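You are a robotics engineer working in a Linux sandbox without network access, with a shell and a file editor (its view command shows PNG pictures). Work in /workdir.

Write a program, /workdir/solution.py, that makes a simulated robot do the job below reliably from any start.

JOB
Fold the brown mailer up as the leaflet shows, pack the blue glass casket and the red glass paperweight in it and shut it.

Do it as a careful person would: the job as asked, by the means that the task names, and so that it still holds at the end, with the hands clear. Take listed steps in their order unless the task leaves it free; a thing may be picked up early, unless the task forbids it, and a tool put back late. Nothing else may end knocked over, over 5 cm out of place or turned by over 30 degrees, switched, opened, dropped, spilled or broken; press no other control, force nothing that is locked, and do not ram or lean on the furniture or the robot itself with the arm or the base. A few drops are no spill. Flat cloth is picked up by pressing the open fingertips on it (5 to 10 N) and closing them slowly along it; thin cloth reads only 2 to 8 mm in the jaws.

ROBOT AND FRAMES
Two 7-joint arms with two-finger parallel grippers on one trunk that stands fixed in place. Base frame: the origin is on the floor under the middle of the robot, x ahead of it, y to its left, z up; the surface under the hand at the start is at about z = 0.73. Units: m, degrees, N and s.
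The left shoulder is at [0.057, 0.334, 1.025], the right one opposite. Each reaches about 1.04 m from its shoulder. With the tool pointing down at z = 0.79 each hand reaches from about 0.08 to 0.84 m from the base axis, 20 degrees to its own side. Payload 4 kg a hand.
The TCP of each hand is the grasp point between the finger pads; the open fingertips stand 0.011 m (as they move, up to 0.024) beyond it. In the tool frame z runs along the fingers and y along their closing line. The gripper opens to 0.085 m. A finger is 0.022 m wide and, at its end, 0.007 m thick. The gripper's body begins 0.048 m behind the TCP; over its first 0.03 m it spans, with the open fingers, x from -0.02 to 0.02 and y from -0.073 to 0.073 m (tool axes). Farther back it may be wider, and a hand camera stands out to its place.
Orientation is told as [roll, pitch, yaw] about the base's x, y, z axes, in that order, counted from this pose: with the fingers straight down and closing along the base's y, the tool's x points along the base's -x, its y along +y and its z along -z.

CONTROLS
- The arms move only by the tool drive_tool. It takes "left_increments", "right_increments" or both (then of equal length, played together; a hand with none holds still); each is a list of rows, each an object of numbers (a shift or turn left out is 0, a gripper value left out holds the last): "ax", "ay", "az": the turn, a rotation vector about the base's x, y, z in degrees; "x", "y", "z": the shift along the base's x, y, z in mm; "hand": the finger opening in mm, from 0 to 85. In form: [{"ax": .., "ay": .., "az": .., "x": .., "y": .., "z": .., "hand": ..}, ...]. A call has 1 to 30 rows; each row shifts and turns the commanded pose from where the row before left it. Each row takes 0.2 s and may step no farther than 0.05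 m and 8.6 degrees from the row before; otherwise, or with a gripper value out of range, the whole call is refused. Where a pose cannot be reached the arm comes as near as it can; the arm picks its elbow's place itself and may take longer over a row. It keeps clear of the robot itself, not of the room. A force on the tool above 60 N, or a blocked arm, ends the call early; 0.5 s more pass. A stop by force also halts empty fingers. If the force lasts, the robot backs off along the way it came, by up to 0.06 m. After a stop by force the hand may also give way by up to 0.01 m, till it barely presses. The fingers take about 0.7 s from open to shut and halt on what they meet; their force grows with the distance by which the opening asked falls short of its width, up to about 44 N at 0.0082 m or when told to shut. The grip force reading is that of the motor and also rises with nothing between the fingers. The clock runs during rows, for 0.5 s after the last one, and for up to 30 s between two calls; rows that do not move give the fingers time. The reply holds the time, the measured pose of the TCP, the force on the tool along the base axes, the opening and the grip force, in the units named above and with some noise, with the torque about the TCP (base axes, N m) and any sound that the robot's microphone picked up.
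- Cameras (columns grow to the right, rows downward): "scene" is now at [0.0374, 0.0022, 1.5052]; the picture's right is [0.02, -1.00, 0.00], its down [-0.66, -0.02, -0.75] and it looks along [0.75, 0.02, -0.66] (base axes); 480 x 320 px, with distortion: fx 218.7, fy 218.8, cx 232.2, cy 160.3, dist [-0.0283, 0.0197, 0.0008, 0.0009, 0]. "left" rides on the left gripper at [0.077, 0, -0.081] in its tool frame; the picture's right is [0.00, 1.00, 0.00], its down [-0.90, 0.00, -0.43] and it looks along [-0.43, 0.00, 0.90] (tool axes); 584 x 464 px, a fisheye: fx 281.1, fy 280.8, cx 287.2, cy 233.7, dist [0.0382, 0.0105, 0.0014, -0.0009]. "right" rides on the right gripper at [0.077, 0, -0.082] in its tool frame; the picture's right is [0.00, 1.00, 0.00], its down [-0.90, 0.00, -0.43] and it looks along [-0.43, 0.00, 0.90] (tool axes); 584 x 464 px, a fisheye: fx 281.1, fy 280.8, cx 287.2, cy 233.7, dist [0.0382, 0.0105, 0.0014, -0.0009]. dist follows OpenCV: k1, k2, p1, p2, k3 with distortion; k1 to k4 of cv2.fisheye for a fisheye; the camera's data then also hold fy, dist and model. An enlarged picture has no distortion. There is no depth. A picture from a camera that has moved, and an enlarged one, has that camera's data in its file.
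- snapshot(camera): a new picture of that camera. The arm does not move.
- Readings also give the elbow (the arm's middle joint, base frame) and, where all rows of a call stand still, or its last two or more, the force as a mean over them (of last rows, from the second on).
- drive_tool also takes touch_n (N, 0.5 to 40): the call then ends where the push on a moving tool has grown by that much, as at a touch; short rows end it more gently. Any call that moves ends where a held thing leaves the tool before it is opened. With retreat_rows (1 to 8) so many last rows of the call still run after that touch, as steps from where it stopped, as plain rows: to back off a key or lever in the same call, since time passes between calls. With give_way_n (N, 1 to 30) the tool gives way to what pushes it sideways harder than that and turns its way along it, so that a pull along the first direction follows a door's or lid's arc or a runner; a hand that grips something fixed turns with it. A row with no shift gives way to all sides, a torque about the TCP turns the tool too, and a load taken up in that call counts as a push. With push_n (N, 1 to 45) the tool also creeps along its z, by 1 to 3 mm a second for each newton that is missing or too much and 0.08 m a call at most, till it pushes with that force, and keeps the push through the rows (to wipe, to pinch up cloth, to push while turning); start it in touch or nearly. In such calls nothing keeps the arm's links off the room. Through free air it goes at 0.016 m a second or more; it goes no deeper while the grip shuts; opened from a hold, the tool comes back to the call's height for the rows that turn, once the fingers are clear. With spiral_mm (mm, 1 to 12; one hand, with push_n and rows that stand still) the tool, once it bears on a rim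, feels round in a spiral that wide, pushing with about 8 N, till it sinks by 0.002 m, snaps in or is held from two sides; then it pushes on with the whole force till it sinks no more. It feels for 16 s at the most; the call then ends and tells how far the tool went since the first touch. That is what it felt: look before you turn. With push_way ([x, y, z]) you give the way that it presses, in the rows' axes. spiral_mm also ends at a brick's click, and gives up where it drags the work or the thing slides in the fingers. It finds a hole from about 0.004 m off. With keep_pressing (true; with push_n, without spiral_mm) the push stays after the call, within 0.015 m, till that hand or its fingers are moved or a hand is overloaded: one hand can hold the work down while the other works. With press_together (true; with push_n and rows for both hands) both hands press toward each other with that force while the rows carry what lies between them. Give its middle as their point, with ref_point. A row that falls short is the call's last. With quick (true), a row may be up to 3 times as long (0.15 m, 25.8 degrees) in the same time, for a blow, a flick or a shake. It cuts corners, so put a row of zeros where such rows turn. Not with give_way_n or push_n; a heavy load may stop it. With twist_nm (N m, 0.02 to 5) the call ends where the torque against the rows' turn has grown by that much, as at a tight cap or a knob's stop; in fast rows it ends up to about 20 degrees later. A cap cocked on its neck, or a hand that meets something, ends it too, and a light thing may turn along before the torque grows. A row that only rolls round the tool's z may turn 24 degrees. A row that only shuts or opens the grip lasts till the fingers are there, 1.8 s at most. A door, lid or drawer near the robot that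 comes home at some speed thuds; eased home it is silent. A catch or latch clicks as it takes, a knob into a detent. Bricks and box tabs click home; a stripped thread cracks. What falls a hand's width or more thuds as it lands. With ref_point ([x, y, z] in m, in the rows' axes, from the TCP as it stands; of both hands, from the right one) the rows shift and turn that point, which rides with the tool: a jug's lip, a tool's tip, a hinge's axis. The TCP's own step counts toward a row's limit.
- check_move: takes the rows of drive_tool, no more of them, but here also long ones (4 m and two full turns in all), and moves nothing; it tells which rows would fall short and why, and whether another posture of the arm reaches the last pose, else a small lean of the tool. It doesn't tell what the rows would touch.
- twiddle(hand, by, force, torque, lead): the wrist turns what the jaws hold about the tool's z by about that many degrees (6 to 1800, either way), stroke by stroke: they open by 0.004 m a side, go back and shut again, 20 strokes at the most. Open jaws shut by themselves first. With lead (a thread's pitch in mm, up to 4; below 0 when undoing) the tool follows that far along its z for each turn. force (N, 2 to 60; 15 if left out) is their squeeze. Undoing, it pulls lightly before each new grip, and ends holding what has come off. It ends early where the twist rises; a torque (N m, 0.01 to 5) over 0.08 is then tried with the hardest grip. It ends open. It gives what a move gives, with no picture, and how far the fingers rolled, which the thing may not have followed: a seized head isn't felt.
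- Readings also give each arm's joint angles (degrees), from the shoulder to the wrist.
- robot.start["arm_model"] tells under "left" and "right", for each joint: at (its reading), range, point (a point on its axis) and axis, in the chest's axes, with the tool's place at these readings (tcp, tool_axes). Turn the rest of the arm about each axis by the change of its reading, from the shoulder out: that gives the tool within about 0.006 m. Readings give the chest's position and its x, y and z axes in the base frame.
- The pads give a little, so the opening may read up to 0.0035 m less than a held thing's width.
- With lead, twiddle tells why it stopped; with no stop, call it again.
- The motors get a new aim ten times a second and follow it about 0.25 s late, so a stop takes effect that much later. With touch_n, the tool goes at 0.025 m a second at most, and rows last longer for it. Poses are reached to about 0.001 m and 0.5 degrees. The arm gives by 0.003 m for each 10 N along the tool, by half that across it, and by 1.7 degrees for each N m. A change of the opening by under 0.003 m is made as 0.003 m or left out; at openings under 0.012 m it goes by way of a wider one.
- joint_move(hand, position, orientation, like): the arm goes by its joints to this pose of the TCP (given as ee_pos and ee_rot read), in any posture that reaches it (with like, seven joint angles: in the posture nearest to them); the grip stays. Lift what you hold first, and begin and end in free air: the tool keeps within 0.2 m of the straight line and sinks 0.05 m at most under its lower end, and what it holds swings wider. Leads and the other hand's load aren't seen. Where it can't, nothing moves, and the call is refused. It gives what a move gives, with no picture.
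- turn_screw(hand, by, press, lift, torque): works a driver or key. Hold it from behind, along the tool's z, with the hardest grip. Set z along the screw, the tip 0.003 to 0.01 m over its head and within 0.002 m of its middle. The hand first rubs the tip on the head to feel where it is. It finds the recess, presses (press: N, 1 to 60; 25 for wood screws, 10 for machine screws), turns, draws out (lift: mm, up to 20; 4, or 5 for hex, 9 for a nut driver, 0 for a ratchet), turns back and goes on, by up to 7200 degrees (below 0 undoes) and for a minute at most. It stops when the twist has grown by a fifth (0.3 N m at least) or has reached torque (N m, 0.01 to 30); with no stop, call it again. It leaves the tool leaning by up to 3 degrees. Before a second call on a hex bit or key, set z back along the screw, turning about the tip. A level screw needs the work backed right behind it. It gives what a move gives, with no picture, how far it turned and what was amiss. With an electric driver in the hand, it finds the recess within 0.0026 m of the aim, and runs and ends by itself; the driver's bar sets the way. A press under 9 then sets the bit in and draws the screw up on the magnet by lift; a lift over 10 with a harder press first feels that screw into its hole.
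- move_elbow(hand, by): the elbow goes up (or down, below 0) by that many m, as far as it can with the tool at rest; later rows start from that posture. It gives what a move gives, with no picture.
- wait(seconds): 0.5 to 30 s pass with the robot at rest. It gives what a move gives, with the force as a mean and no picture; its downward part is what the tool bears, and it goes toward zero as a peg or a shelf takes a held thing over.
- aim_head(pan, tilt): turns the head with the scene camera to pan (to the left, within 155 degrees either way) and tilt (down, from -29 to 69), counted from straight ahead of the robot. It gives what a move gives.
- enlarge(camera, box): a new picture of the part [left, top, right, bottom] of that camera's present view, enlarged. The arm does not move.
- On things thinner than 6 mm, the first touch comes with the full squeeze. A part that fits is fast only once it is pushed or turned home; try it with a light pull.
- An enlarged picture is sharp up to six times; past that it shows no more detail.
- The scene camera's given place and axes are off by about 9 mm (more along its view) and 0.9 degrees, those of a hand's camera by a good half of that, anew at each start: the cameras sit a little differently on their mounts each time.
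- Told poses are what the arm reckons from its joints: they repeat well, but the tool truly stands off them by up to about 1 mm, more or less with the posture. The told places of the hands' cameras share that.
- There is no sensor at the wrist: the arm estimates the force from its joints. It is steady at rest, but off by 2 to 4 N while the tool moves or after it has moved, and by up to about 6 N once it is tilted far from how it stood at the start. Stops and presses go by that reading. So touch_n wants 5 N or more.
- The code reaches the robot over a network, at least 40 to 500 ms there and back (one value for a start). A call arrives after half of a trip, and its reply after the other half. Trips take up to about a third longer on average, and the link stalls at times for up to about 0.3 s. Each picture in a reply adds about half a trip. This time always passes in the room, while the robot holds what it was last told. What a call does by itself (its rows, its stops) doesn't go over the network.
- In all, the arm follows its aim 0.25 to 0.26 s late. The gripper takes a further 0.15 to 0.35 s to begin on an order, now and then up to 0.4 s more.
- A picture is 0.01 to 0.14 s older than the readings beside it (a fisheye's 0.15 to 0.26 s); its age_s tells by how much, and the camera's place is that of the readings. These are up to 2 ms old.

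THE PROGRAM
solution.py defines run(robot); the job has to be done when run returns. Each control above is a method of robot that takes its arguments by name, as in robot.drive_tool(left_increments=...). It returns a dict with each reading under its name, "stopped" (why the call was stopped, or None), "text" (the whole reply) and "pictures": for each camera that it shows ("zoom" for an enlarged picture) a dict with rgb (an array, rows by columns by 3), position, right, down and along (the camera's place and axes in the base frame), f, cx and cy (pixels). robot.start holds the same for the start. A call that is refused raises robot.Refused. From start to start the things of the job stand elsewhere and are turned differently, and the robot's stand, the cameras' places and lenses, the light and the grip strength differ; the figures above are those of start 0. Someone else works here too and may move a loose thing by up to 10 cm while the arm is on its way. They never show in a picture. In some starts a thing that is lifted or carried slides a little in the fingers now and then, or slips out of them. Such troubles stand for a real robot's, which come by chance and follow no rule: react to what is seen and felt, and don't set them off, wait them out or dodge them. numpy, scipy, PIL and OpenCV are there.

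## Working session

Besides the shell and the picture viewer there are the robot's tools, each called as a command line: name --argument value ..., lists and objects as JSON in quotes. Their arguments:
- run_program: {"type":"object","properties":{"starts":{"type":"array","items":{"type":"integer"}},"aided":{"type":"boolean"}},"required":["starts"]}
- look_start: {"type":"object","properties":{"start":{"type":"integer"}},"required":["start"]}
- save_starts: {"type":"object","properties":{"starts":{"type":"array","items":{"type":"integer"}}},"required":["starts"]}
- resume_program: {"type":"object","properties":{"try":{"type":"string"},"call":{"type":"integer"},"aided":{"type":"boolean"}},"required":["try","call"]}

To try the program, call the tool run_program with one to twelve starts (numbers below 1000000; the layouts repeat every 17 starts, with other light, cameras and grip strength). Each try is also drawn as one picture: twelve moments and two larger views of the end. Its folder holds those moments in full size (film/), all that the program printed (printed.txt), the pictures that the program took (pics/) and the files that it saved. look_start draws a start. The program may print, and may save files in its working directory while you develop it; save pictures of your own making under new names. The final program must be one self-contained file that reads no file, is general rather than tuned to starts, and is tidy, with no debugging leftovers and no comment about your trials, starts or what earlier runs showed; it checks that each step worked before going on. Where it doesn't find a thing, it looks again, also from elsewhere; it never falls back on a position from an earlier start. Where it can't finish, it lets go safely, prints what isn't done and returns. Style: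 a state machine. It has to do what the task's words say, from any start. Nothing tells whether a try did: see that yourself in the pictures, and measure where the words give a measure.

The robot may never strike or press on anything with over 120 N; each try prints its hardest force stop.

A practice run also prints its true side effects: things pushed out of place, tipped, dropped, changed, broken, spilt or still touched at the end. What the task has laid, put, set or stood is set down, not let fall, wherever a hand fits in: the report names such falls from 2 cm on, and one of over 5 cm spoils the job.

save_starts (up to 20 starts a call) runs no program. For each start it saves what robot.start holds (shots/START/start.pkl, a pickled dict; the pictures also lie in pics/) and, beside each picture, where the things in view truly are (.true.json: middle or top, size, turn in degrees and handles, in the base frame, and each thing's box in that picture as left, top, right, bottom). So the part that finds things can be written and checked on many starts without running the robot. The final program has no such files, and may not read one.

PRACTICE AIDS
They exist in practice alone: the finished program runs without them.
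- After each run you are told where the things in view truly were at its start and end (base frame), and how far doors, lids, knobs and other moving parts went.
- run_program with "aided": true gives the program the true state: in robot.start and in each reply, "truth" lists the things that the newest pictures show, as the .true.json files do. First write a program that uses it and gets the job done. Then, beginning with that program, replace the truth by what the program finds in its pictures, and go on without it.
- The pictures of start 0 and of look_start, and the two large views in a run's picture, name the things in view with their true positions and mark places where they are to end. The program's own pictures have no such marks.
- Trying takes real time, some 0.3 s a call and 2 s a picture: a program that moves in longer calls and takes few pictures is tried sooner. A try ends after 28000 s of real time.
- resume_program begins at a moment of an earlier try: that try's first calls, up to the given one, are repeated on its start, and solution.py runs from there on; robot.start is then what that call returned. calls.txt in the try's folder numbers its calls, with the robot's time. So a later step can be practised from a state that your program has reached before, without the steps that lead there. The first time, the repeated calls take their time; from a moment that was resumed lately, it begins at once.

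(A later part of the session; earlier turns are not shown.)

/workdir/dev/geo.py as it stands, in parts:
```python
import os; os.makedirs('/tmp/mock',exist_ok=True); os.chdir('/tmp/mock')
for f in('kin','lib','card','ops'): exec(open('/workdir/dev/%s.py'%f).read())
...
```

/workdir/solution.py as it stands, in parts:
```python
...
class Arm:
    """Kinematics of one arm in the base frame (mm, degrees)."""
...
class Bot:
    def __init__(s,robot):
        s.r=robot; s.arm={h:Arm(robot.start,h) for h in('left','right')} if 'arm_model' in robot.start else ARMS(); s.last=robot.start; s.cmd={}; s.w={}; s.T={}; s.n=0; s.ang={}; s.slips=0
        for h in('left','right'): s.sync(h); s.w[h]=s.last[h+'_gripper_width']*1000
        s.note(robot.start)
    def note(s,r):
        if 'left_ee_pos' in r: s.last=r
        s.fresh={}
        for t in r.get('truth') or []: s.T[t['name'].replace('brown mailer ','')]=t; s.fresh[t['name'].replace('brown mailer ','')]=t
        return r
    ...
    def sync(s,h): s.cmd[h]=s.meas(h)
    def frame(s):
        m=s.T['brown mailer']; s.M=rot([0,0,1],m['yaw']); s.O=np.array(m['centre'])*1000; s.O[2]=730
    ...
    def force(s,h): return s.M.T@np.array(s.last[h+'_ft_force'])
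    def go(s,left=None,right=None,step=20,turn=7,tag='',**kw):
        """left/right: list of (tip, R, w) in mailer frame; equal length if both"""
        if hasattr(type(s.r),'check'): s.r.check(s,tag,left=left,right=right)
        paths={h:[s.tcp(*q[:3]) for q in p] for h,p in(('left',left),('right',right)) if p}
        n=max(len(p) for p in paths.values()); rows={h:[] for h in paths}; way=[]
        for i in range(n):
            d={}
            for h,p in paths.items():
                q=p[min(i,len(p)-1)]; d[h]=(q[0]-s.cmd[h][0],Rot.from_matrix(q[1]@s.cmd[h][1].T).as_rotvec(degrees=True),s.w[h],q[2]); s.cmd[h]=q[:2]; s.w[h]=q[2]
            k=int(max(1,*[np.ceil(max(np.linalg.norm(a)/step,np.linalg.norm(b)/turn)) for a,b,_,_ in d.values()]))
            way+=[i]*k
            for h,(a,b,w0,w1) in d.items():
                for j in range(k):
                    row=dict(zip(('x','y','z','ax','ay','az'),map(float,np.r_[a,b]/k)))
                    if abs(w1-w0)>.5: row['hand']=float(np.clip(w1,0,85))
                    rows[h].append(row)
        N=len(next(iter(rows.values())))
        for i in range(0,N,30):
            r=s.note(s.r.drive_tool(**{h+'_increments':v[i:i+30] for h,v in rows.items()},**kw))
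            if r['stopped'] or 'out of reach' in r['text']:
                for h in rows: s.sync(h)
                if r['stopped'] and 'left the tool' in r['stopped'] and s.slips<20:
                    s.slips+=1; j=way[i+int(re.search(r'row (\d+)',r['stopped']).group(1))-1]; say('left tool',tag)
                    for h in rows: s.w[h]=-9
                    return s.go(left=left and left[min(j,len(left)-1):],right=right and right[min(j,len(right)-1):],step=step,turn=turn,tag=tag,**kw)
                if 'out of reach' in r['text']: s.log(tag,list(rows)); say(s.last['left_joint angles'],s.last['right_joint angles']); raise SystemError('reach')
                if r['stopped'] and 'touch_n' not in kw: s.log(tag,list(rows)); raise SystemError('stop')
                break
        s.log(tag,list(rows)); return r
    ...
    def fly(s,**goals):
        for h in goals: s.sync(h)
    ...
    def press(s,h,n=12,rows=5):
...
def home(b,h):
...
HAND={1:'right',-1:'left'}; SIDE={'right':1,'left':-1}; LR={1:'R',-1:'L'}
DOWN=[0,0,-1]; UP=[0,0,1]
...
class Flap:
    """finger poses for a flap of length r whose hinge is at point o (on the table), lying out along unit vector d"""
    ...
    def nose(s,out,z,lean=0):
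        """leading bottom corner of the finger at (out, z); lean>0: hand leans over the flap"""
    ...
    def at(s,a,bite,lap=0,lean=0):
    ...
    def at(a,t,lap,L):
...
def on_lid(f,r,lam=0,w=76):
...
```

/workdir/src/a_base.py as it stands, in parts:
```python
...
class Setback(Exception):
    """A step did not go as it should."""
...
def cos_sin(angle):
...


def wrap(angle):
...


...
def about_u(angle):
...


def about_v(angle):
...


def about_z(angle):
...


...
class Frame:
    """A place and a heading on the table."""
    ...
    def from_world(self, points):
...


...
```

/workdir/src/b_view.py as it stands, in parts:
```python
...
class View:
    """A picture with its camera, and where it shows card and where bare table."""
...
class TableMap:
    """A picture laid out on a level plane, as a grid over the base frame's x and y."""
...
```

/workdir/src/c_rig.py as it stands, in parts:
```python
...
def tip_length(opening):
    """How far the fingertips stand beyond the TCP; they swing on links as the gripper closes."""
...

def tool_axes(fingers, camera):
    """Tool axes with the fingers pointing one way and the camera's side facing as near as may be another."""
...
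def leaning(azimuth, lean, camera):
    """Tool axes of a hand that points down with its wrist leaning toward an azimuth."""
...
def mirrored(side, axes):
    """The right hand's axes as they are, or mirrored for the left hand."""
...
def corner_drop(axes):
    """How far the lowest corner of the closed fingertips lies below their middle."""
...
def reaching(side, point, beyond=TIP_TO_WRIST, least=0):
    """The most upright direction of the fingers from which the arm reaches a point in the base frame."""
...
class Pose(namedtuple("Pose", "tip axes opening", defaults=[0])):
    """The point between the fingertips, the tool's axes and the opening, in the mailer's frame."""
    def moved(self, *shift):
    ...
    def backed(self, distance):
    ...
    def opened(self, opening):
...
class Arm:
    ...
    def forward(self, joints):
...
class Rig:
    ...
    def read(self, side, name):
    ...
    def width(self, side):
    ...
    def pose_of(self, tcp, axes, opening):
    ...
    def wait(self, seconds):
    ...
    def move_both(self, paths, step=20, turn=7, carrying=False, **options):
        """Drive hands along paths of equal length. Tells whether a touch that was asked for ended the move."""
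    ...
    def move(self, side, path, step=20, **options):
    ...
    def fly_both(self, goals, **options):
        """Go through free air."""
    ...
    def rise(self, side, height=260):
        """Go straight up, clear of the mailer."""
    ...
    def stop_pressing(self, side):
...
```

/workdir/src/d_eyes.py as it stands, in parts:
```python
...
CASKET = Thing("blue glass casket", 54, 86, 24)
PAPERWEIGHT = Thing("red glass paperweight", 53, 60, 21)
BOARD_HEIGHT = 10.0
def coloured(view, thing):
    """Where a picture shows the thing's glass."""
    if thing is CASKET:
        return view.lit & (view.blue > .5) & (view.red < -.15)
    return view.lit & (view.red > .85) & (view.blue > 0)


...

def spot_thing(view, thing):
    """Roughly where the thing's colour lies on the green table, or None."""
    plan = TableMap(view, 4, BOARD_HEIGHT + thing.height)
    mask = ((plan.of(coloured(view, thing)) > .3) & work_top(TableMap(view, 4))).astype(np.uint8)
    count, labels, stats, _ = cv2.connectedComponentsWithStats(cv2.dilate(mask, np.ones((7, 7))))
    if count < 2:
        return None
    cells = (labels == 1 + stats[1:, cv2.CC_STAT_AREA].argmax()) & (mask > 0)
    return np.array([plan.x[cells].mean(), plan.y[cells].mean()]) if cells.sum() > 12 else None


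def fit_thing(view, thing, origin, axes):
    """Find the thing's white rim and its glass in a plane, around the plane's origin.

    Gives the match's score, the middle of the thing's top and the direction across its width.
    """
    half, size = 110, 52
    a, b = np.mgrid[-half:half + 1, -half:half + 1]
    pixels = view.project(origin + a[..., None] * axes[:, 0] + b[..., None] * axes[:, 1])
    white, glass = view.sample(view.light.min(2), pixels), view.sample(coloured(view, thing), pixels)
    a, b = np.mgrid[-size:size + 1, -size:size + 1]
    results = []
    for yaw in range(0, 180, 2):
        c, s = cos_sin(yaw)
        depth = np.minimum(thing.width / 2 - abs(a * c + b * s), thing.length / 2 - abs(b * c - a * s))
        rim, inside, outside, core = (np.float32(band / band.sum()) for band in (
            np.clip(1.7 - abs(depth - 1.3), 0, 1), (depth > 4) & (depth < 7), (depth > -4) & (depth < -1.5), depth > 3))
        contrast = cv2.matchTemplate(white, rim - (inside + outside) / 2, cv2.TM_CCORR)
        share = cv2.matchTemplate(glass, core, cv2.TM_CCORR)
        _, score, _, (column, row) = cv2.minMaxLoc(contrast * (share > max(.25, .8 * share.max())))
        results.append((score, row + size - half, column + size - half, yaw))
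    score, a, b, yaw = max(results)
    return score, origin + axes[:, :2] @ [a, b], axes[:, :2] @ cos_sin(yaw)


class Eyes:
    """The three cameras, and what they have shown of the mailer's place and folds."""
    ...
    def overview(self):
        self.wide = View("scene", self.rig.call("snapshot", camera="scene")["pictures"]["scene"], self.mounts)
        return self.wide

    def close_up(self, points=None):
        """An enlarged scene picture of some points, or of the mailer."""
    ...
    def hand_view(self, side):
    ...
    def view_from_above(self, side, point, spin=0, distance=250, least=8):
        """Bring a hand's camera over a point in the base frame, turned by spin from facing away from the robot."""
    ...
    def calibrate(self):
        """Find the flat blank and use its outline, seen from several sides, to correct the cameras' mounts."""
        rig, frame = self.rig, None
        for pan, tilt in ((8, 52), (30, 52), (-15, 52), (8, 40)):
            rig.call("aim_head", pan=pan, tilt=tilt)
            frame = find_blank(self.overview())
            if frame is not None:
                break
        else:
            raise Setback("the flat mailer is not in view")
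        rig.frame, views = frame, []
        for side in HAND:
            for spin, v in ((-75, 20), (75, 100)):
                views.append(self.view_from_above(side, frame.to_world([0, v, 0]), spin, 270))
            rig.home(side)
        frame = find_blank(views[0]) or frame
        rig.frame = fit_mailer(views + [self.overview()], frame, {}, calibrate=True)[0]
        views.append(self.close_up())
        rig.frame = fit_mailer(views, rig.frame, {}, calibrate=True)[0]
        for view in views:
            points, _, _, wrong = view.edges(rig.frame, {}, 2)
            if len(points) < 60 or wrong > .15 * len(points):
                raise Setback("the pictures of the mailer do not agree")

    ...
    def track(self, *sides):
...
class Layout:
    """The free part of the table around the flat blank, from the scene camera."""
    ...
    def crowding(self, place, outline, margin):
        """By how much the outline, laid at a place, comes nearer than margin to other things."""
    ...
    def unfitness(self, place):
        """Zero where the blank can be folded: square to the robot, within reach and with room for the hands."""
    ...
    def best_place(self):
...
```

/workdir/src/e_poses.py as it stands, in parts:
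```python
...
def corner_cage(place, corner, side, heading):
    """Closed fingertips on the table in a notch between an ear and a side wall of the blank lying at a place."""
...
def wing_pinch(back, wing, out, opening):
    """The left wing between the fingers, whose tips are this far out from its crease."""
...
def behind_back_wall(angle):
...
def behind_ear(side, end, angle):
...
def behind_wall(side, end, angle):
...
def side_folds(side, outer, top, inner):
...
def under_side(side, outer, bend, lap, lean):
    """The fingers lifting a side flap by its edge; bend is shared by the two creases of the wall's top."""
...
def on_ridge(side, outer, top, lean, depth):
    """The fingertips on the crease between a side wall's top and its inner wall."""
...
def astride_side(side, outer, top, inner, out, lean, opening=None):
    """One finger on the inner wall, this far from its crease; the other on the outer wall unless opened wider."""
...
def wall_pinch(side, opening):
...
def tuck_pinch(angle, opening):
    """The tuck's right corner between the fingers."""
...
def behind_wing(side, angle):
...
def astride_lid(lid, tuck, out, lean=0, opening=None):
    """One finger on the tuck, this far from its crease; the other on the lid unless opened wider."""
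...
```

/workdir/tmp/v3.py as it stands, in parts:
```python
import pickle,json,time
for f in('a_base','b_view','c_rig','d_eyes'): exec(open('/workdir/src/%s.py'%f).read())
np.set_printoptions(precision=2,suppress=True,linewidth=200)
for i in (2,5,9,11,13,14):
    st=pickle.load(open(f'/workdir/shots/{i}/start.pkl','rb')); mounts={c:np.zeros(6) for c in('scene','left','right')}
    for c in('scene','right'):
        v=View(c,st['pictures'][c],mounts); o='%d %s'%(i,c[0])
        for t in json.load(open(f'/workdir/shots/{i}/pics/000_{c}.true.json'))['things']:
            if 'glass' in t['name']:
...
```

```bash
cd /workdir/src; python3 - <<'E'
s=open('d_eyes.py').read()
s=s.replace("return view.lit & (view.blue > .5) & (view.red < -.15)","return view.lit & (view.blue - view.red > .35) & (view.blue > .05)")
open('d_eyes.py','w').write(s)
E
cat > f_job.py <<'E'

# ---------------------------------------------------------------- the job

class Job:
    """The states of the job. Each does its step, checks it and names the next state."""

    def __init__(self, robot):
        self.rig = Rig(robot)
        self.eyes = Eyes(self.rig)
        self.layout = None
        self.holder = None

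    # -- moves that several states share

    def hold(self, side, at, axes, brace, opening=0, height=130, via=(0, 0)):
        """Pin a panel to the table with one hand, leaning a little against the push that is to come."""
        rig = self.rig
        spot = Pose(np.r_[at, corner_drop(axes)], axes, opening)
        rig.fly(side, spot.moved(*via, height))
        self.eyes.track(side)
        rig.sync(side)
        rig.move(side, [spot.moved(*via, height), spot.moved(*np.multiply(via, .3), 70), spot.moved(0, 0, 30),
                        spot.moved(0, 0, 6)], 45)
        self.holder = side
        rig.press(side, 26, 8)
        self.brace(brace)
        if rig.pose(side).tip[2] > spot.tip[2] + 9:
            raise Setback("the holding hand did not come down on the panel")

    def brace(self, force):
        self.rig.press(self.holder, 26, 6, (self.rig.force(self.holder)[:2] - force) / 1.3)

    def unhold(self):
        rig, side = self.rig, self.holder
        rig.stop_pressing(side)
        self.holder = None
        clear = rig.pose(side).backed(100)
        rig.move(side, [clear, clear.moved(side * 190, -40, 30)], 45)

    def approach(self, side, pose):
        """Go to a pose near the mailer and look once more from there."""
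        self.rig.fly(side, pose)
        self.eyes.track(side)
        self.rig.sync(side)

    def inspect(self, **spans):
        """Look at the mailer from above and from the head, and measure the named folds."""
        rig = self.rig
        rig.rise(LEFT, 215)
        rig.fly(LEFT, Pose(np.array([-20, -70, 215.0]), leaning(-90, 10, [0, 1, 0]), rig.asked[LEFT]))
        above = self.eyes.hand_view(LEFT)
        rig.fly(LEFT, Pose(np.array([-300, -70, 215.0]), leaning(-90, 10, [0, 1, 0]), rig.asked[LEFT]))
        return self.eyes.measure([above, self.eyes.close_up()], **spans)

    def pry(self, side, flap, bite=9):
        """Get under a flap's edge in two rounds and lift it to 45 degrees."""
        rig, length = self.rig, flap.length
        self.approach(side, flap.nose(length + 10, 130, 10))
        rig.move(side, [flap.nose(length + 10, 20, 10), flap.nose(length + 10, -1, 10)], 40)
        rig.move(side, [flap.nose(length - 1, -1, 10)] + [flap.at(a, bite, 0, 10) for a in (0, 2, 5, 9, 14, 20, 27, 35)], 8)
        rig.move(side, [flap.nose(length + 8, length * .55, 10), flap.nose(length + 8, 0)], 15)
        rig.move(side, [flap.nose(length - 2, 0)] + [flap.at(a, 6, 10) for a in (9, 14, 20, 27, 35, 45)], 8)

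    def grab_wall(self, side):
        self.approach(side, wall_pinch(side, 36).backed(110))
        self.rig.move(side, [wall_pinch(side, 36).backed(40), wall_pinch(side, 36)] + [wall_pinch(side, 0)] * 5, 25)
        if not 4 < self.rig.width(side) < 14:
            raise Setback("the side wall is not between the fingers")

    def release_wall(self, side):
        pose = wall_pinch(side, 36)
        self.rig.move(side, [pose] * 4 + [pose.backed(60), pose.backed(110).moved(side * 150, 0, 0)], 35)

    # -- finding the blank and laying it square

    def survey(self):
        for side in HAND:
            self.rig.home(side)
        self.eyes.calibrate()
        self.layout = Layout(self.eyes.overview(), self.rig.frame)
        return "lay_square"

    def lay_square(self):
        goal = self.layout.best_place()
        for _ in range(6):
            if self.layout.unfitness(self.rig.frame.place) < self.layout.unfitness(goal) + 15:
                return "lift_wing"
            self.steer(goal)
            self.eyes.track()
        raise Setback("the blank does not follow the fingers")

    def steer(self, goal):
        """Push the blank toward a place with a fingertip in each of two opposite notches of its outline."""
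        rig, start = self.rig, self.rig.frame.place
        way = self.layout.way(start, goal)

        def stroke(corner):
            """How many places of the way the left hand can serve from this notch, and how far the hands get in line."""
            slants = [abs(wrap(np.degrees(np.arctan2(*(about_z(yaw) @ [148 * corner[0], 69 * corner[1], 0])[:2]))))
                      for _, _, yaw in way]
            count = int(np.argmax(np.r_[slants, 180] > 68))
            return count, -max(slants[:count], default=0)

        corner = np.array(max(((u, v) for u in (-1, 1) for v in (-1, 1)), key=stroke))
        count = stroke(corner)[0]
        middle = way[count // 2]

        def cage(side, place, height):
            outward = np.degrees(np.arctan2(*(middle[:2] - SHOULDER[side][:2])[::-1]))
            heading = 90 * round((outward - middle[2]) / 90)
            tip, axes = corner_cage(place, -side * corner, side, heading)
            return Pose(rig.frame.from_world(tip + UP * height), rig.frame.axes.T @ axes)

        rig.fly_both({side: cage(side, start, 130) for side in HAND})
        self.eyes.track(LEFT, RIGHT)
        if np.linalg.norm((rig.frame.place - start) * [1, 1, 3]) < 25:
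            way = [place + (rig.frame.place - start) * (1 - i / len(way)) for i, place in enumerate(way[:count])]
            rig.sync(*HAND)
            rig.move_both({side: [cage(side, way[0], z) for z in (40, 12)] for side in HAND}, 40)
            rig.sync(*HAND)
            rig.move_both({side: [cage(side, place, 0) for place in way] for side in HAND}, 10)
            rig.move_both({side: [cage(side, way[-1], z) for z in (10, 30, 180)] for side in HAND}, 45)
            rig.frame = Frame(*way[-1])
        for side in HAND:
            rig.home(side)

    # -- front and back walls

    def lift_wing(self):
        """Stand the lid's left wing up a little, as a handle for raising the back wall."""
        rig, flap = self.rig, Flap((-77, 190), (-1, 0), 58, 1)
        self.hold(RIGHT, (25, 188), leaning(-40, 28, [.6, .8, 0]), (4, 0))
        self.pry(LEFT, flap)
        rig.move(LEFT, [flap.at(55, 5, 10), flap.at(62, 4, 11)], 8)
        rig.wait(4)
        rig.move(LEFT, [flap.at(50, 2, 10), flap.at(35, -4, 5), flap.nose(70, 70), flap.nose(150, 130)], 20)
        self.unhold()
        if self.inspect(wingL=(0, 60))["wingL"] < 24:
            raise Setback("the lid's wing stayed down")
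        return "raise_back"

    def raise_back(self):
        rig = self.rig
        self.hold(RIGHT, (5, -15), leaning(-45, 27, [-.5, -1, 0]), (0, -2), height=90)
        self.approach(LEFT, wing_pinch(self.eyes.angles.get("back", 0), 35, 110, 34).moved(0, 0, 30))
        back, wing = self.eyes.angles.get("back", 0), self.eyes.angles["wingL"]

        def swing(angle):
            return wing_pinch(angle, np.interp(angle, [25, 95], [wing, wing - 10]), 33, 0)

        rig.move(LEFT, [wing_pinch(back, wing, out, opening) for out, opening in ((75, 34), (50, 34), (35, 22))], 15)
        rig.move(LEFT, [swing(back)] * 5)
        rig.move(LEFT, [swing(angle) for angle in np.linspace(back, 96, 20)], 15)
        rig.wait(3)
        rig.move(LEFT, [swing(angle) for angle in (85, 75, 65, 54)] + [swing(54).opened(34)] * 4
                 + [swing(52).opened(34).backed(57)])
        rig.fly(LEFT, Pose(np.array([-230, -60, 150.0]), leaning(180, 10, [0, 1, 0])))
        self.unhold()
        angles = self.inspect(back=(0, 80), wingL=(0, 60))
        if angles["back"] < 40:
            raise Setback("the back wall stayed down", "raise_back" if angles["wingL"] > 22 else "lift_wing")
        return "raise_front"

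    def raise_front(self):
        rig, flap = self.rig, Flap((-42, -56.5), (0, -1), 68, -1)
        self.hold(RIGHT, (18, 16), leaning(-15, 25, [0, 1, 0]), (0, 6), height=110, via=(70, -30))
        self.pry(LEFT, flap, 13)
        rig.move(LEFT, [flap.at(55, 5, 10), flap.at(65, 5, 11), flap.at(77, 5, 13), flap.at(90, 0, 16)], 8)
        rig.wait(2)
        rig.move(LEFT, [flap.at(75, 0, 16), flap.at(55, 0, 14), flap.nose(55, 100),
                        flap.nose(55, 130).moved(-170, 0, 0)], 25)
        rig.stop_pressing(RIGHT)
        self.holder = None
        rig.move(RIGHT, [rig.pose(RIGHT)._replace(tip=np.array(tip)) for tip in ((60, 0, 110), (250, -20, 150))], 40)
        if self.inspect(front=(0, 80))["front"] < 38:
            raise Setback("the front wall stayed down")
        return "set_back"

    def hold_right_flap(self, brace):
        self.hold(RIGHT, (165, 0), leaning(0, 25, [1, 0, 0]), brace, opening=66, height=110)

    def set_back(self):
        """Bend the back wall far over, so that it springs back to upright."""
        rig = self.rig
        self.hold_right_flap((0, -2))
        start = behind_back_wall(38)
        self.approach(LEFT, start.moved(-140, 0, 50))
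        rig.move(LEFT, [start.moved(-120, 0, 25), start.moved(-60, 0, 0), start, behind_back_wall(50)], 25)
        rig.move(LEFT, [behind_back_wall(angle) for angle in np.linspace(55, 160, 22)], 15)
        rig.wait(6)
        rig.move(LEFT, [behind_back_wall(angle) for angle in (135, 120, 105, 90, 75)])
        rig.move(LEFT, [behind_back_wall(75).moved(-110, 5, 30)], 40)
        self.eyes.measure([self.eyes.hand_view(LEFT), self.eyes.close_up()], back=(40, 110))
        if self.eyes.angles["back"] < 81:
            raise Setback("the back wall does not stand")
        return "flatten_wing"

    def flatten_wing(self):
        rig = self.rig
        if self.holder is None:
            self.hold_right_flap((0, -2))
        self.approach(LEFT, wing_pinch(87, 32, 100, 44))
        back, wing = self.eyes.angles["back"], self.eyes.angles["wingL"]
        rig.move(LEFT, [wing_pinch(back, wing, out, 44) for out in (60, 35)] + [wing_pinch(back, wing, 35, 0)] * 5, 15)
        rig.move(LEFT, [wing_pinch(back, angle, 35, 0) for angle in np.linspace(wing, -10, 5)], 8)
        rig.wait(4)
        flat = wing_pinch(back, 0, 35, 34)
        rig.move(LEFT, [flat.opened(0)] + [flat] * 4 + [flat.backed(55)])
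        rig.fly(LEFT, Pose(np.array([-230, -60, 150.0]), leaning(180, 10, [0, 1, 0])))
        if self.inspect(wingL=(-20, 50))["wingL"] > 14:
            raise Setback("the lid's wing is still bent")
        return "set_front"

    def set_front(self):
        rig, flap = self.rig, Flap((30, -56.5), (0, -1), 68, -1)
        if self.holder is None:
            self.hold_right_flap((0, 2))
        self.brace((0, 2))

        def over(angle):
            return flap.at(angle, 0, 16, np.interp(angle, [90, 140], [0, -16]))

        self.approach(LEFT, flap.nose(70, 130).moved(-100, 0, 0))
        rig.move(LEFT, [flap.nose(70, 110), flap.nose(66, 30)], 40)
        rig.move(LEFT, [over(angle) for angle in (66, 78, 90, 96, 108, 120, 135, 147, 158)], 10)
        rig.wait(6)
        rig.move(LEFT, [over(angle) for angle in (135, 120, 105, 90, 75)] + [flap.nose(35, 90)], 12)
        self.unhold()
        if self.inspect(front=(40, 110))["front"] < 81:
            raise Setback("the front wall does not stand")
        return "fold_left_ears"

    # -- ears and side walls

    def hold_inside(self, side, brace):
        self.hold(side, (side * 33, 3), mirrored(side, leaning(-35, 13, [*cos_sin(-33), 0])), brace)

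    def fold_ears(self, side):
        rig = self.rig
        self.hold_inside(-side, (-side * 2, 0))
        for end in (BACK, FRONT):
            start = behind_ear(side, end, -22).moved(0, end * 8, 0)
            self.approach(side, start.moved(side * 55, 0, 70))
            rig.move(side, [start.moved(side * 45, 0, 15), start, behind_ear(side, end, -15)], 30)
            rig.move(side, [behind_ear(side, end, angle) for angle in range(0, 151, 15)], 10)
            rig.wait(4)
            clear = behind_ear(side, end, 90).moved(side * 18, 0, 0)
            rig.move(side, [behind_ear(side, end, angle) for angle in (135, 120, 105, 90)]
                     + [clear, clear.moved(side * 75, 0, 20)], 25)
            self.eyes.angles[f"{WALL[end]} ear{SUFFIX[side]}"] = 86

    def fold_left_ears(self):
        self.fold_ears(LEFT)
        self.rig.fly(LEFT, Pose(np.array([-230, -60, 150.0]), leaning(180, 10, [1, 0, 0])))
        self.unhold()
        self.inspect()
        return "fold_right_ears"

    def fold_right_ears(self):
        rig = self.rig
        self.fold_ears(RIGHT)
        for end in (FRONT, BACK):
            start = behind_wall(RIGHT, end, 62)
            rig.fly(RIGHT, start.moved(110, 0, 30))
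            rig.move(RIGHT, [start.moved(50, 0, 0), start], 30)
            rig.move(RIGHT, [behind_wall(RIGHT, end, angle) for angle in (80, 88, 92, 92)], 5)
            rig.wait(2)
            rig.move(RIGHT, [behind_wall(RIGHT, end, 80), start, start.moved(50, 0, 0), start.moved(110, 0, 30)])
        rig.fly(RIGHT, Pose(np.array([260, -60, 170.0]), leaning(0, 10, [1, 0, 0])))
        self.unhold()
        self.inspect(back=(70, 100), front=(70, 100))
        return "build_right_side"

    def lift_side(self, side):
        """Raise a side flap until its outer wall stands, starting the creases of the wall's top."""
        rig = self.rig
        self.pry(side, Flap((side * 160, 0), (side, 0), 69, 1))
        stages = [(5, 48, 12, 0), (15, 50, 14, 0), (27, 50, 16, 0), (40, 48, 18, 3), (52, 50, 18, 8),
                  (65, 52, 18, 12), (78, 55, 18, 16), (91, 58, 18, 20), (91, 68, 18, 20)]
        rig.move(side, [under_side(side, *stage) for stage in stages], 10)
        rig.wait(3)
        back = [under_side(side, *stage) for stage in stages[:4:-1] + [(45, 35, 18, 12)]]
        rig.move(side, back + [back[-1].moved(side * 40, 0, 30)])
        self.eyes.angles.update(side_folds(side, 52, 16, 16))

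    def crease_top(self, side):
        """Break the crease between the outer wall and its top, which the inner wall cannot lever over."""
        rig = self.rig
        self.approach(side, on_ridge(side, 52, 10, 60, -30))
        rig.move(side, [on_ridge(side, *stage) for stage in ((52, 10, 60, -6), (70, 10, 58, 0), (90, 12, 55, 0))], 8)
        for top, lean, depth in ((30, 45, 7), (50, 30, 11), (75, 10, 14), (95, -8, 17)):
            rig.move(side, [on_ridge(side, 90, top, lean, depth if side == RIGHT else depth * .8)] * 2, 4, turn=4)
        rig.wait(4)
        pose = on_ridge(side, 90, 90, -4, 0)
        rig.move(side, [pose, pose.moved(side * 8, 0, 25), pose.moved(side * 35, 0, 75)], 15)
        self.eyes.angles.update(side_folds(side, 52, 55, 30))

    def roll_in(self, side):
        """Take the side between the open fingers and close them, which rolls the inner wall down inside."""
        rig = self.rig
        start = astride_side(side, 50, 38, 15, 45, 30, 64).moved(side * 8, 0, 0)
        self.approach(side, start.moved(side * 25, 0, 20))
        path = [astride_side(side, *folds, 45, 30, 64).moved(side * 4, 0, 0)
                for folds in ((60, 48, 22), (70, 52, 25), (80, 56, 28))]
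        rig.move(side, [start] + path + [astride_side(side, 90, 60, 30, 45, 30, 64)], 10)
        stages = [(70, 35, 43, 25), (78, 42, 42, 20), (85, 50, 42, 15), (90, 58, 42, 10), (90, 68, 42, 6),
                  (85, 80, 38, 3), (80, 92, 33, 1), (80, 99, 30, 0)]
        for group in (stages[:3], stages[3:5], stages[5:]):
            rig.move(side, [astride_side(side, 90, *stage) for stage in group for _ in range(3)], 6)
        shut = astride_side(side, 90, 90, 90, 28, 0).opened(0)
        for lift in (0, 4, 8):
            rig.move(side, [shut.moved(0, 0, lift)] * 5, 6)
            if rig.width(side) < 11.5:
                break
        shut = shut.moved(0, 0, -10)
        rig.move(side, [shut] * 2, 4)
        rig.move(side, [shut.opened(14)] * 4)
        rig.move(side, [shut.opened(26)] * 4 + [shut.opened(26).backed(70)])
        self.eyes.angles.update(side_folds(side, 90, 92, 88))

    def seat_tabs(self, side):
        rig = self.rig
        ridge = Pose(np.array([side * 83, 4, 72.0]), about_u(22) @ about_v(-side * 5) @ tool_axes(DOWN, [0, 1, 0]))
        rig.move(side, [ridge.moved(0, 0, 30)] * 4 + [ridge.moved(0, 0, 12)], 15)
        rig.sync(side)
        rig.move(side, [ridge.moved(0, 0, -14)] * 2, 3, touch_n=24)
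        rig.move(side, [ridge.moved(0, 0, 30)], 10)

    def build_side(self, side):
        rig, clicks = self.rig, self.rig.clicks
        self.hold_inside(-side, (-side * 4, 0))
        self.lift_side(side)
        self.crease_top(side)
        self.roll_in(side)
        self.seat_tabs(side)
        rig.move(side, [rig.pose(side).moved(side * 130, -30, 80)], 40)
        rig.home(side)
        self.unhold()
        self.inspect()
        if rig.clicks - clicks < 2:
            raise Setback("the inner wall's tabs did not click home")

    def build_right_side(self):
        self.build_side(RIGHT)
        return "build_left_side"

    def build_left_side(self):
        self.build_side(LEFT)
        return "draw_near"

    # -- packing

    def draw_near(self):
        """Slide the box to where both arms reach it well."""
        rig = self.rig
        goal = np.array([max(470, self.layout.edge + 85), 130, -90])
        while self.layout.crowding(goal, PANELS["base"].rim, 130) > 0 and goal[1] < rig.frame.place[1]:
            goal[1] += 10
        self.grab_wall(RIGHT)
        rig.frame = Frame(*goal)
        rig.move(RIGHT, [wall_pinch(RIGHT, 0)], 12, turn=3)
        self.release_wall(RIGHT)
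        self.eyes.track()
        if np.linalg.norm((rig.frame.place - goal) * [1, 1, 3]) > 25:
            raise Setback("the box did not slide along")
        return "pack_casket"

    def find_thing(self, thing):
        """The middle of the thing's top and the direction across it, seen from the right hand above it."""
        rig, eyes = self.rig, self.eyes
        spot = spot_thing(eyes.overview(), thing)
        if spot is None:
            rig.rise(RIGHT)
            rig.home(RIGHT)
            spot = spot_thing(eyes.overview(), thing)
        if spot is None:
            spot = spot_thing(eyes.view_from_above(RIGHT, np.array([550, -150, TABLE_Z]), distance=330), thing)
        if spot is None:
            raise Setback(f"the {thing.name} is not in view")
        top = np.r_[spot, TABLE_Z + BOARD_HEIGHT + thing.height]
        rig.rise(RIGHT, 150)
        score, top, across = fit_thing(eyes.view_from_above(RIGHT, top, distance=110), thing, top, np.eye(3))
        if score < .15:
            raise Setback(f"the {thing.name} is not where it was seen")
        return top, across

    def pick_up(self, thing):
        rig = self.rig
        top, across = self.find_thing(thing)
        tip = top - UP * (thing.height - 10)

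        def grip(way):
            back = np.cross(UP, way)
            needed = reaching(RIGHT, tip + UP * 60)
            lean = float(np.clip(np.degrees(np.arcsin(needed @ back)), 8, 25))
            axes = np.c_[way, back, UP] @ about_u(lean) @ tool_axes(DOWN, [0, -1, 0])
            tcp = tip - axes[:, 2] * tip_length(thing.width)
            joints = rig.arms[RIGHT].solve(HOME_JOINTS[RIGHT], tcp + UP * 60, axes)
            short = np.linalg.norm(rig.arms[RIGHT].forward(joints)[0] - tcp - UP * 60)
            return abs(wrap(joints[6])) + 20 * short, lean, rig.pose_of(tcp, axes, thing.width)

        _, lean, pose = min(grip(across), grip(-across), key=lambda choice: choice[0])
        rig.fly(RIGHT, pose.opened(85).moved(0, 0, 70))
        rig.sync(RIGHT)
        rig.move(RIGHT, [pose.opened(85).moved(0, 0, z) for z in (30, 2)], 25)
        rig.move(RIGHT, [pose.opened(thing.width + 6)] * 3 + [pose.opened(thing.width - 12)] * 4)
        if abs(rig.width(RIGHT) - thing.width) > 8:
            raise Setback(f"the {thing.name} is not between the fingers")
        return pose.opened(thing.width - 12), lean

    def pack(self, thing, side, off_middle, tilt):
        rig = self.rig
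        held, lean = self.pick_up(thing)
        rig.move(RIGHT, [held.moved(0, 0, 40)], 15, carrying=True)
        tipped = about_v(-side * tilt)
        goal = Pose(np.array([side * (off_middle - thing.width / 2), 4, 3.5]) + tipped @ [side * thing.width / 2, 0, 10],
                    tipped @ about_u(lean) @ tool_axes(DOWN, [0, -1, 0]), held.opening)
        rig.fly(RIGHT, goal._replace(tip=np.array([200, -50, 115.0])), carrying=True)
        self.eyes.track(RIGHT)
        rig.sync(RIGHT)
        rig.move(RIGHT, [goal._replace(tip=np.array([60, -35, 115.0])), goal.backed(100)], 35, carrying=True)
        rig.sync(RIGHT)
        rig.move(RIGHT, [goal.backed(40), goal.moved(0, 0, 4), goal], 12, carrying=True)
        free = goal.opened(thing.width + 6)
        rig.move(RIGHT, [free] * 5)
        rig.move(RIGHT, [free.backed(30), free.backed(110), free._replace(tip=np.array([230, -70, 150.0]))], 25)
        self.inspect()

    def pack_casket(self):
        self.pack(CASKET, LEFT, 38, 15)
        return "pack_paperweight"

    def pack_paperweight(self):
        self.pack(PAPERWEIGHT, RIGHT, 35, 13)
        return "fold_tuck"

    # -- the lid

    def fold_tuck(self):
        rig = self.rig
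        rig.rise(RIGHT, 150)
        rig.fly(RIGHT, Pose(np.array([280, 0, 260.0]), leaning(0, 30, [0, 1, 0])))
        self.grab_wall(LEFT)
        self.approach(RIGHT, tuck_pinch(0, 40).backed(110))
        rig.move(RIGHT, [tuck_pinch(0, 40).backed(40), tuck_pinch(0, 40)] + [tuck_pinch(0, 0)] * 5, 25)
        rig.move(RIGHT, [tuck_pinch(angle, 0) for angle in np.linspace(5, 98, 19)])
        rig.wait(3)
        rig.move(RIGHT, [tuck_pinch(angle, 0) for angle in (88, 78, 68, 60)] + [tuck_pinch(60, 34)] * 4
                 + [tuck_pinch(60, 34).backed(70)])
        if self.eyes.measure([self.eyes.hand_view(RIGHT), self.eyes.close_up()], tuck=(0, 90))["tuck"] < 40:
            raise Setback("the tuck is not folded")
        return "fold_right_wing"

    def fold_wing(self, side):
        rig, start = self.rig, behind_wing(side, -5).moved(0, 10, 0)
        self.approach(side, start.moved(side * 70, 0, 20))
        rig.move(side, [start], 30)
        rig.move(side, [behind_wing(side, angle) for angle in np.linspace(0, 156, 17)], 10)
        rig.wait(4)
        clear = behind_wing(side, 90).moved(side * 18, 0, 0)
        rig.move(side, [behind_wing(side, angle) for angle in (135, 120, 105, 90)]
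                 + [clear, clear.moved(side * 75, 0, 20)], 25)
        self.eyes.angles["wing" + SUFFIX[side]] = 90

    def fold_right_wing(self):
        self.fold_wing(RIGHT)
        self.release_wall(LEFT)
        self.rig.home(RIGHT)
        self.inspect()
        return "fold_left_wing"

    def fold_left_wing(self):
        self.grab_wall(RIGHT)
        self.fold_wing(LEFT)
        return "shut_lid"

    def shut_lid(self):
        """Hold the tuck in with one finger and lead the lid down with the other."""
        rig = self.rig
        start = astride_lid(0, 55, 45, 0, 70).moved(0, 8, 0)
        self.approach(LEFT, start.moved(0, 0, 50))
        rig.move(LEFT, [start] + [astride_lid(0, tuck, out, 0, opening) for tuck, out, opening in (
            (70, 45, 66), (85, 44, 62), (100, 42, 52), (108, 42, None))], 8)
        rig.move(LEFT, [astride_lid(lid, 108, 40) for lid in (4, 8, 12)], 5)
        self.release_wall(RIGHT)
        rig.move(LEFT, [astride_lid(lid, 109, 40, (lid - 20) * .6) for lid in range(20, 46, 5)], 5)
        rig.move(LEFT, [astride_lid(lid, 111, out, lean) for lid, out, lean in (
            (50, 38, 17), (55, 37, 19), (60, 35, 20), (64, 33, 20), (68, 31, 20), (73, 28, 20))], 5)
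        rig.move(LEFT, [on_lid(73, 8, 48)] * 3 + [on_lid(73)] * 3, 5)
        rig.move(LEFT, [on_lid(lid) for lid in (76, 80, 85, 90, 93, 96)], 5)
        rig.wait(5)
        rig.move(LEFT, [on_lid(90).moved(0, 0, 60)], 8)
        self.eyes.angles.update(lid=90, tuck=90)
        if self.inspect(lid=(40, 96))["lid"] < 85:
            raise Setback("the lid did not stay shut")
        return "stand_clear"

    def stand_clear(self):
        for side in HAND:
            self.rig.rise(side)
            self.rig.home(side)
        return None


def run(robot):
    job, state = Job(robot), "survey"
    while state:
        state = getattr(job, state)()
E
cat > z_dev.py <<'E'


# ================= development hooks
import pickle, sys, os
np.set_printoptions(precision=1, suppress=True, linewidth=200)
LOG = open('log.txt', 'w')
def say(*a): print(*a, file=LOG, flush=True)
TRUTH, FRESH, NPIC = {}, {}, [0]
_N = {'front wall': 'front', 'back wall': 'back', 'lid': 'lid', 'tuck flap': 'tuck'}
for _s, _x in (('left', 'L'), ('right', 'R')):
    for _a, _b in (('back ear', 'back ear'), ('front ear', 'front ear'), ('lid wing', 'wing'), ('outer wall', 'outer'), ('wall top', 'top'), ('inner wall', 'inner')): _N[_s + ' ' + _a] = _b + _x
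def _short(n): return ''.join(w[0] for w in n[:-1].split()) + n[-1] if n[-1] in 'LR' else n[:2]
def _tang(T): return {_N[n]: t['now'] for n, t in T.items() if n in _N and 'now' in t}
def _fmt(a): return ' '.join('%s=%.0f' % (_short(n), v) for n, v in sorted(a.items()) if abs(v) > .5)
def _tplace():
    m = TRUTH.get('brown mailer'); return None if m is None else np.r_[np.array(m['centre'][:2]) * 1000, m['yaw']]
def _caller():
    f = sys._getframe(2); out = []
    while f:
        if isinstance(f.f_locals.get('self'), Job) and f.f_code.co_name not in ('approach', '<listcomp>'): out.append('%s:%d' % (f.f_code.co_name, f.f_lineno))
        f = f.f_back
    return out[0] if out else ''
_call = Rig.call; _last = [{}]
def call(self, control, **a):
    r = _call(self, control, **a); FRESH.clear()
    for t in r.get('truth') or []: n = t['name'].replace('brown mailer ', ''); TRUTH[n] = FRESH[n] = t
    if control in ('drive_tool', 'joint_move') or control == 'wait' and a['seconds'] > .6:
        o = '  %-18s %4.0f' % (_caller(), r['time_s'])
        for s in HAND:
            if HAND[s] + '_increments' in a or a.get('hand') == HAND[s]:
                o += ' %s%s F%s w%.0f e%.1f q7=%.0f' % (HAND[s][0], self.pose_of(*self.tcp(s), self.width(s)).tip.round().astype(int), self.force(s).round().astype(int), self.width(s), np.linalg.norm(self.tcp(s)[0] - self.aim[s][0]), self.read(s, 'joint angles')[6])
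        A = _tang(FRESH); ch = {n: v for n, v in A.items() if abs(v - _last[0].get(n, 0)) > 1.5}; _last[0].update(ch)
        o += ' ' + ' '.join('%s=%.0f' % (_short(n), v) for n, v in sorted(ch.items()))
        if r['stopped']: o += ' STOP ' + str(r['stopped'])[:90]
        o += ''.join(' ' + l[:150] for l in r['text'].split('\n') if 'heard' in l or 'out of reach' in l or 'stops so far' in l)
        say(re.sub(r'(?<=\S) +', ' ', o).replace('[ ', '['))
    return r
Rig.call = call
_vinit = View.__init__
def vinit(self, camera, picture, mounts): _vinit(self, camera, picture, mounts); self.raw = picture; self.truth = dict(FRESH)
View.__init__ = vinit
def _dump(eyes, views, tag, **k):
    NPIC[0] += 1
    pickle.dump(dict(views=[(v.camera, {**v.raw, 'rgb': cv2.imencode('.png', v.raw['rgb'])[1]}) for v in views], mounts=eyes.mounts, place=eyes.rig.frame.place, angles=dict(eyes.angles), tang=_tang(TRUTH), tplace=_tplace(), truth=dict(TRUTH), tag=tag, wide={k: v for k, v in eyes.wide.raw.items() if k != 'rgb'}, **k), open('v%03d.pkl' % NPIC[0], 'wb'))
_settle = Eyes.settle; _fit = fit_mailer; _q = [0]
def fit_mailer(*a, **k): r = _fit(*a, **k); _q[0] = r[2:]; return r
def settle(self, views):
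    _dump(self, views, _caller()); before = self.rig.frame.place
    try: _settle(self, views)
    finally:
        tp = _tplace(); A = _tang(TRUTH)
        say('SEE %d %s at %s moved %s err %s n=%d q=%.2f' % (NPIC[0], _caller(), self.rig.frame.place, self.rig.frame.place - before, None if tp is None else self.rig.frame.place - tp, *_q[0]), ' '.join('%s=%.0f/%.0f' % (_short(n), v, A.get(n, -99)) for n, v in sorted(self.angles.items()) if n not in A or abs(v - A[n]) > 2.5))
Eyes.settle = settle
_cal = Eyes.calibrate
def calibrate(self):
    _cal(self); tp = _tplace(); say('CAL', self.rig.frame.place, None if tp is None else self.rig.frame.place - tp, _q[0], *self.mounts.values())
Eyes.calibrate = calibrate
_ft = fit_thing
def fit_thing(view, thing, origin, axes):
    r = _ft(view, thing, origin, axes); t = TRUTH.get(thing.name); _dump(JOB[0].eyes, [view], 'thing', thing=tuple(thing), origin=origin, axes=axes)
    say('THING', NPIC[0], thing.name, '%.2f' % r[0], r[1], *([] if t is None else [r[1] - np.array(t['centre']) * 1000, round((np.degrees(np.arctan2(r[2][1], r[2][0])) - t['yaw'] - (90 if thing is PAPERWEIGHT else 0) + 90) % 180 - 90)])); return r
JOB = []
def _wrap_state(name):
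    f = getattr(Job, name)
    def g(self):
        JOB[:] = [self]; r = self.rig
        pickle.dump(dict(state=name, mounts=self.eyes.mounts, angles=self.eyes.angles, place=r.frame.place, asked=r.asked, holder=self.holder, layout=self.layout and dict(edge=self.layout.edge, room=self.layout.room.astype(np.float16)), wide=self.eyes.wide and self.eyes.wide.raw, model=MODEL[0], calls=CALLS[0]), open('state_%03d_%s.pkl' % (CALLS[0], name), 'wb'))
        say('STATE', name, 'call', CALLS[0])
        if name == STOP_AT: return None
        try: return f(self)
        except Exception as e: say('FAIL', name, repr(e)[:300]); raise
    setattr(Job, name, g)
CALLS, MODEL = [0], [None]
_call2 = Rig.call
def call2(self, control, **a): r = _call2(self, control, **a); CALLS[0] += 1; return r
Rig.call = call2
for _n in set(re.findall(r'return "([a-z_]+)"', SOURCE)) | {'survey'}:
    if hasattr(Job, _n): _wrap_state(_n)
_run = run
def run(robot):
    global FIRST_STATE
    if RESUME:
        S = pickle.load(open(RESUME, 'rb')); CALLS[0] = S['calls']; MODEL[0] = S['model']; robot.start.update({k: v for k, v in S['model'].items() if k not in robot.start})
        _init = Job.__init__
        def init(self, robot):
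            _init(self, robot); self.eyes.mounts.update(S['mounts']); self.eyes.angles = S['angles']; self.rig.frame = Frame(*S['place']); self.rig.asked = S['asked']; self.holder = S['holder']
            self.eyes.wide = View('scene', S['wide'], self.eyes.mounts)
            self.layout = Layout.__new__(Layout); self.layout.edge = S['layout']['edge']; self.layout.room = S['layout']['room'].astype(np.float32); self.layout.plan = TableMap(self.eyes.wide, 5)
            for k, v in S.get('extra', {}).items(): setattr(self, k, v)
        Job.__init__ = init; Job.survey = lambda self: S['state']
    else: MODEL[0] = {k: robot.start[k] for k in ('arm_model', 'chest axes', 'chest position')}
    _run(robot)
E
cat > mk.sh <<'E'
#!/bin/bash
# mk.sh [final] ; env RESUME=state pkl, STOP=state
cd /workdir/src; cat [a-f]_*.py > /workdir/solution.py
if [ "$1" != final ]; then python3 - <<P
import re
s=open('/workdir/solution.py').read()
open('/workdir/solution.py','a').write("\nSOURCE=%r; STOP_AT=%r; RESUME=%r\n"%(' '.join(re.findall(r'return "[a-z_]+"',s)),"$STOP","$RESUME")+open('z_dev.py').read()+open('/workdir/src/$EXTRA').read() if "$EXTRA" else "\nSOURCE=%r; STOP_AT=%r; RESUME=%r\n"%(' '.join(re.findall(r'return "[a-z_]+"',s)),"$STOP","$RESUME")+open('z_dev.py').read())
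P
fi
python3 -m py_compile /workdir/solution.py && echo built
E
chmod +x mk.sh; ./mk.sh
cat > mock.py <<'E'
# dry run: kinematics only, vision stubbed. S=start PLACE=x,y
import warnings; warnings.simplefilter('ignore')
import pickle,json,sys,os,copy,traceback,numpy as np
os.makedirs('/tmp/mock',exist_ok=True); os.chdir('/tmp/mock')
G={}; exec(compile(''.join(open('/workdir/src/'+f).read() for f in sorted(os.listdir('/workdir/src')) if f[0] in 'abcdef' and f[1]=='_'),'solution','exec'),G); globals().update(G)
class Robot:
    class Refused(Exception): pass
    def __init__(s,i):
        s.start=pickle.load(open(f'/workdir/shots/{i}/start.pkl','rb')); s.T={t['name']:t for c in('scene','left','right') for t in json.load(open(f'/workdir/shots/{i}/pics/000_{c}.true.json'))['things']}
        s.st=copy.deepcopy(s.start); s.calls=0; s.arm={HAND[h]:Arm(s.start,h) for h in HAND}; s.bad=set(); s.pics=0
    def rep(s): s.calls+=1; return dict(s.st)
    def drive_tool(s,left_increments=None,right_increments=None,**k):
        if left_increments and right_increments: assert len(left_increments)==len(right_increments)
        for h,rows in(('left',left_increments),('right',right_increments)):
            if rows is None: continue
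            assert 1<=len(rows)<=30; json.dumps(rows)
            for r in rows:
                d=np.array([r.get(a,0) for a in 'xyz']); w=np.array([r.get('a'+a,0) for a in 'xyz'])
                assert np.linalg.norm(d)<=50 and np.linalg.norm(w)<=8.6 and 0<=r.get('hand',0)<=85
                s.st[h+'_ee_pos']=list(s.st[h+'_ee_pos']+d/1000)
                s.st[h+'_ee_rot']=list((Rotation.from_rotvec(w,degrees=True)*Rotation.from_euler('xyz',s.st[h+'_ee_rot'],degrees=True)).as_euler('xyz',degrees=True))
                s.solve(h,s.st[h+'_joint angles'])
                if 'hand' in r: s.st[h+'_gripper_width']=r['hand']/1000
            st=[f.name for f in traceback.extract_stack()]
            if 'grab_wall' in st: s.st[h+'_gripper_width']=.008
            if 'pick_up' in st and s.st[h+'_gripper_width']<.05: s.st[h+'_gripper_width']=.054
        s.st['time_s']+=.2*len(left_increments or right_increments)+.7; r=s.rep()
        if 'seat_tabs' in st: r['text']='heard: click, click'
        return r
    def joint_move(s,hand,position,orientation,like=None):
        s.st[hand+'_ee_pos']=position; s.st[hand+'_ee_rot']=orientation; s.solve(hand,like); return s.rep()
    def solve(s,h,q):
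        p=np.array(s.st[h+'_ee_pos'])*1000; R=Rotation.from_euler('xyz',s.st[h+'_ee_rot'],degrees=True).as_matrix()@TOOL_AT_REST
        q=s.arm[h].solve(q,p,R); s.st[h+'_joint angles']=list(q); p1,R1=s.arm[h].forward(q)[:2]
        if np.linalg.norm(p1-p)>1.5 or abs(R1-R).max()>.02 or abs(q[6])>171:
            k=tuple('%s:%d'%(f.name,f.lineno) for f in traceback.extract_stack() if f.filename=='solution' and hasattr(Job,f.name))[-2:]
            if k not in s.bad: s.bad.add(k); print('  UNREACH',h,p.round(),q.round(),*k)
    def __getattr__(s,n):
        if n in('wait','aim_head'): return lambda **k:s.rep()
        raise AttributeError(n)
def trial(i,place=None):
    r=Robot(i); m=r.T['brown mailer']; V=View('scene',r.start['pictures']['scene'],{'scene':np.zeros(6)})
    def pic(*a,**k): r.pics+=1; return V
    Eyes.hand_view=Eyes.close_up=Eyes.overview=pic; Eyes.settle=lambda s,v:None
    def measure(s,views,**spans):
        st=[f.name for f in traceback.extract_stack()]
        for n in spans: s.angles[n]={'wingL':0 if 'flatten_wing' in st else 34 if 'fold_wing' not in st else 90,'back':50 if 'raise_back' in st else 87,'front':50 if 'raise_front' in st else 87,'tuck':56}.get(n,88)
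        return s.angles
    Eyes.measure=measure
    F=Frame(*(np.array(m['centre'][:2])*1000),m['yaw']); G['find_blank']=lambda v:F; G['fit_mailer']=lambda *a,**k:(F,{},999,1); View.edges=lambda *a:(np.zeros(99),0,0,0)
    def T(th): return r.T.get(th.name) or dict(centre=[.6,-.2,.75],yaw=0)
    G['spot_thing']=lambda v,th:np.array(T(th)['centre'][:2])*1000
    G['fit_thing']=lambda v,th,o,a:(1,np.r_[np.array(T(th)['centre'][:2])*1000,740+th.height],about_z(T(th)['yaw']+(90 if th is PAPERWEIGHT else 0))[:,0])
    if place is not None: Layout.best_place=lambda s:np.r_[place,-90]; Layout.unfitness=lambda s,p:np.linalg.norm(p-np.r_[place,-90])*9
    if os.environ.get('EXTRA'): exec(open('/workdir/src/'+os.environ['EXTRA']).read(),globals(),dict(r=r))
    print('start',i); run(r); print('  ok',r.calls,'calls',r.pics,'pics',round(r.st['time_s']),'s')
P=os.environ.get('PLACE')
for i in os.environ.get('S','5').split(','): trial(int(i),P and np.array(eval(P)))
E
time S=5,0 python3 mock.py
```

```text
built
start 5
  UNREACH right [399. -27. 920.] [ 12.  25. -37. 108.  21.  40. 174.] build_side:1247 unhold:947
  UNREACH left [400. 365. 935.] [-62.   5. -56. 131.   4.  26. 184.] fold_right_wing:1378 inspect:958
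  UNREACH left [400. 356. 967.] [-70.  -2. -61. 127.  -8.  34. 187.] fold_right_wing:1378 inspect:959
  ok 291 calls 109 pics 686 s
start 0
  UNREACH left [579. 487. 822.] [-41.  88. -27.  21. -19. 115. 128.] set_back:1096 approach:951
  UNREACH left [432. 438. 914.] [ -48.   12.  -35.  130. -161.  -19.  177.] build_left_side:1257 build_side:1245
  UNREACH right [407.  17. 920.] [ 18.  29. -36. 102.  22.  43. 174.] build_side:1247 unhold:947
  UNREACH left [404. 405. 894.] [-59.  15. -48. 134.  22.  18. 174.] fold_right_wing:1376 release_wall:981
  UNREACH left [400. 435. 935.] [-82.  12. -65. 128.   9.  28. 192.] fold_right_wing:1378 inspect:958
  UNREACH left [400. 426. 967.] [-90.   5. -71. 125.  -2.  35. 195.] fold_right_wing:1378 inspect:959
  UNREACH left [561. 405. 878.] [-39.  82. -35.  36. -19. 115.  29.] fold_wing:1365 approach:951
  ok 296 calls 113 pics 695 s
real	0m4.683s
user	0m4.677s
sys	0m0.109s
```

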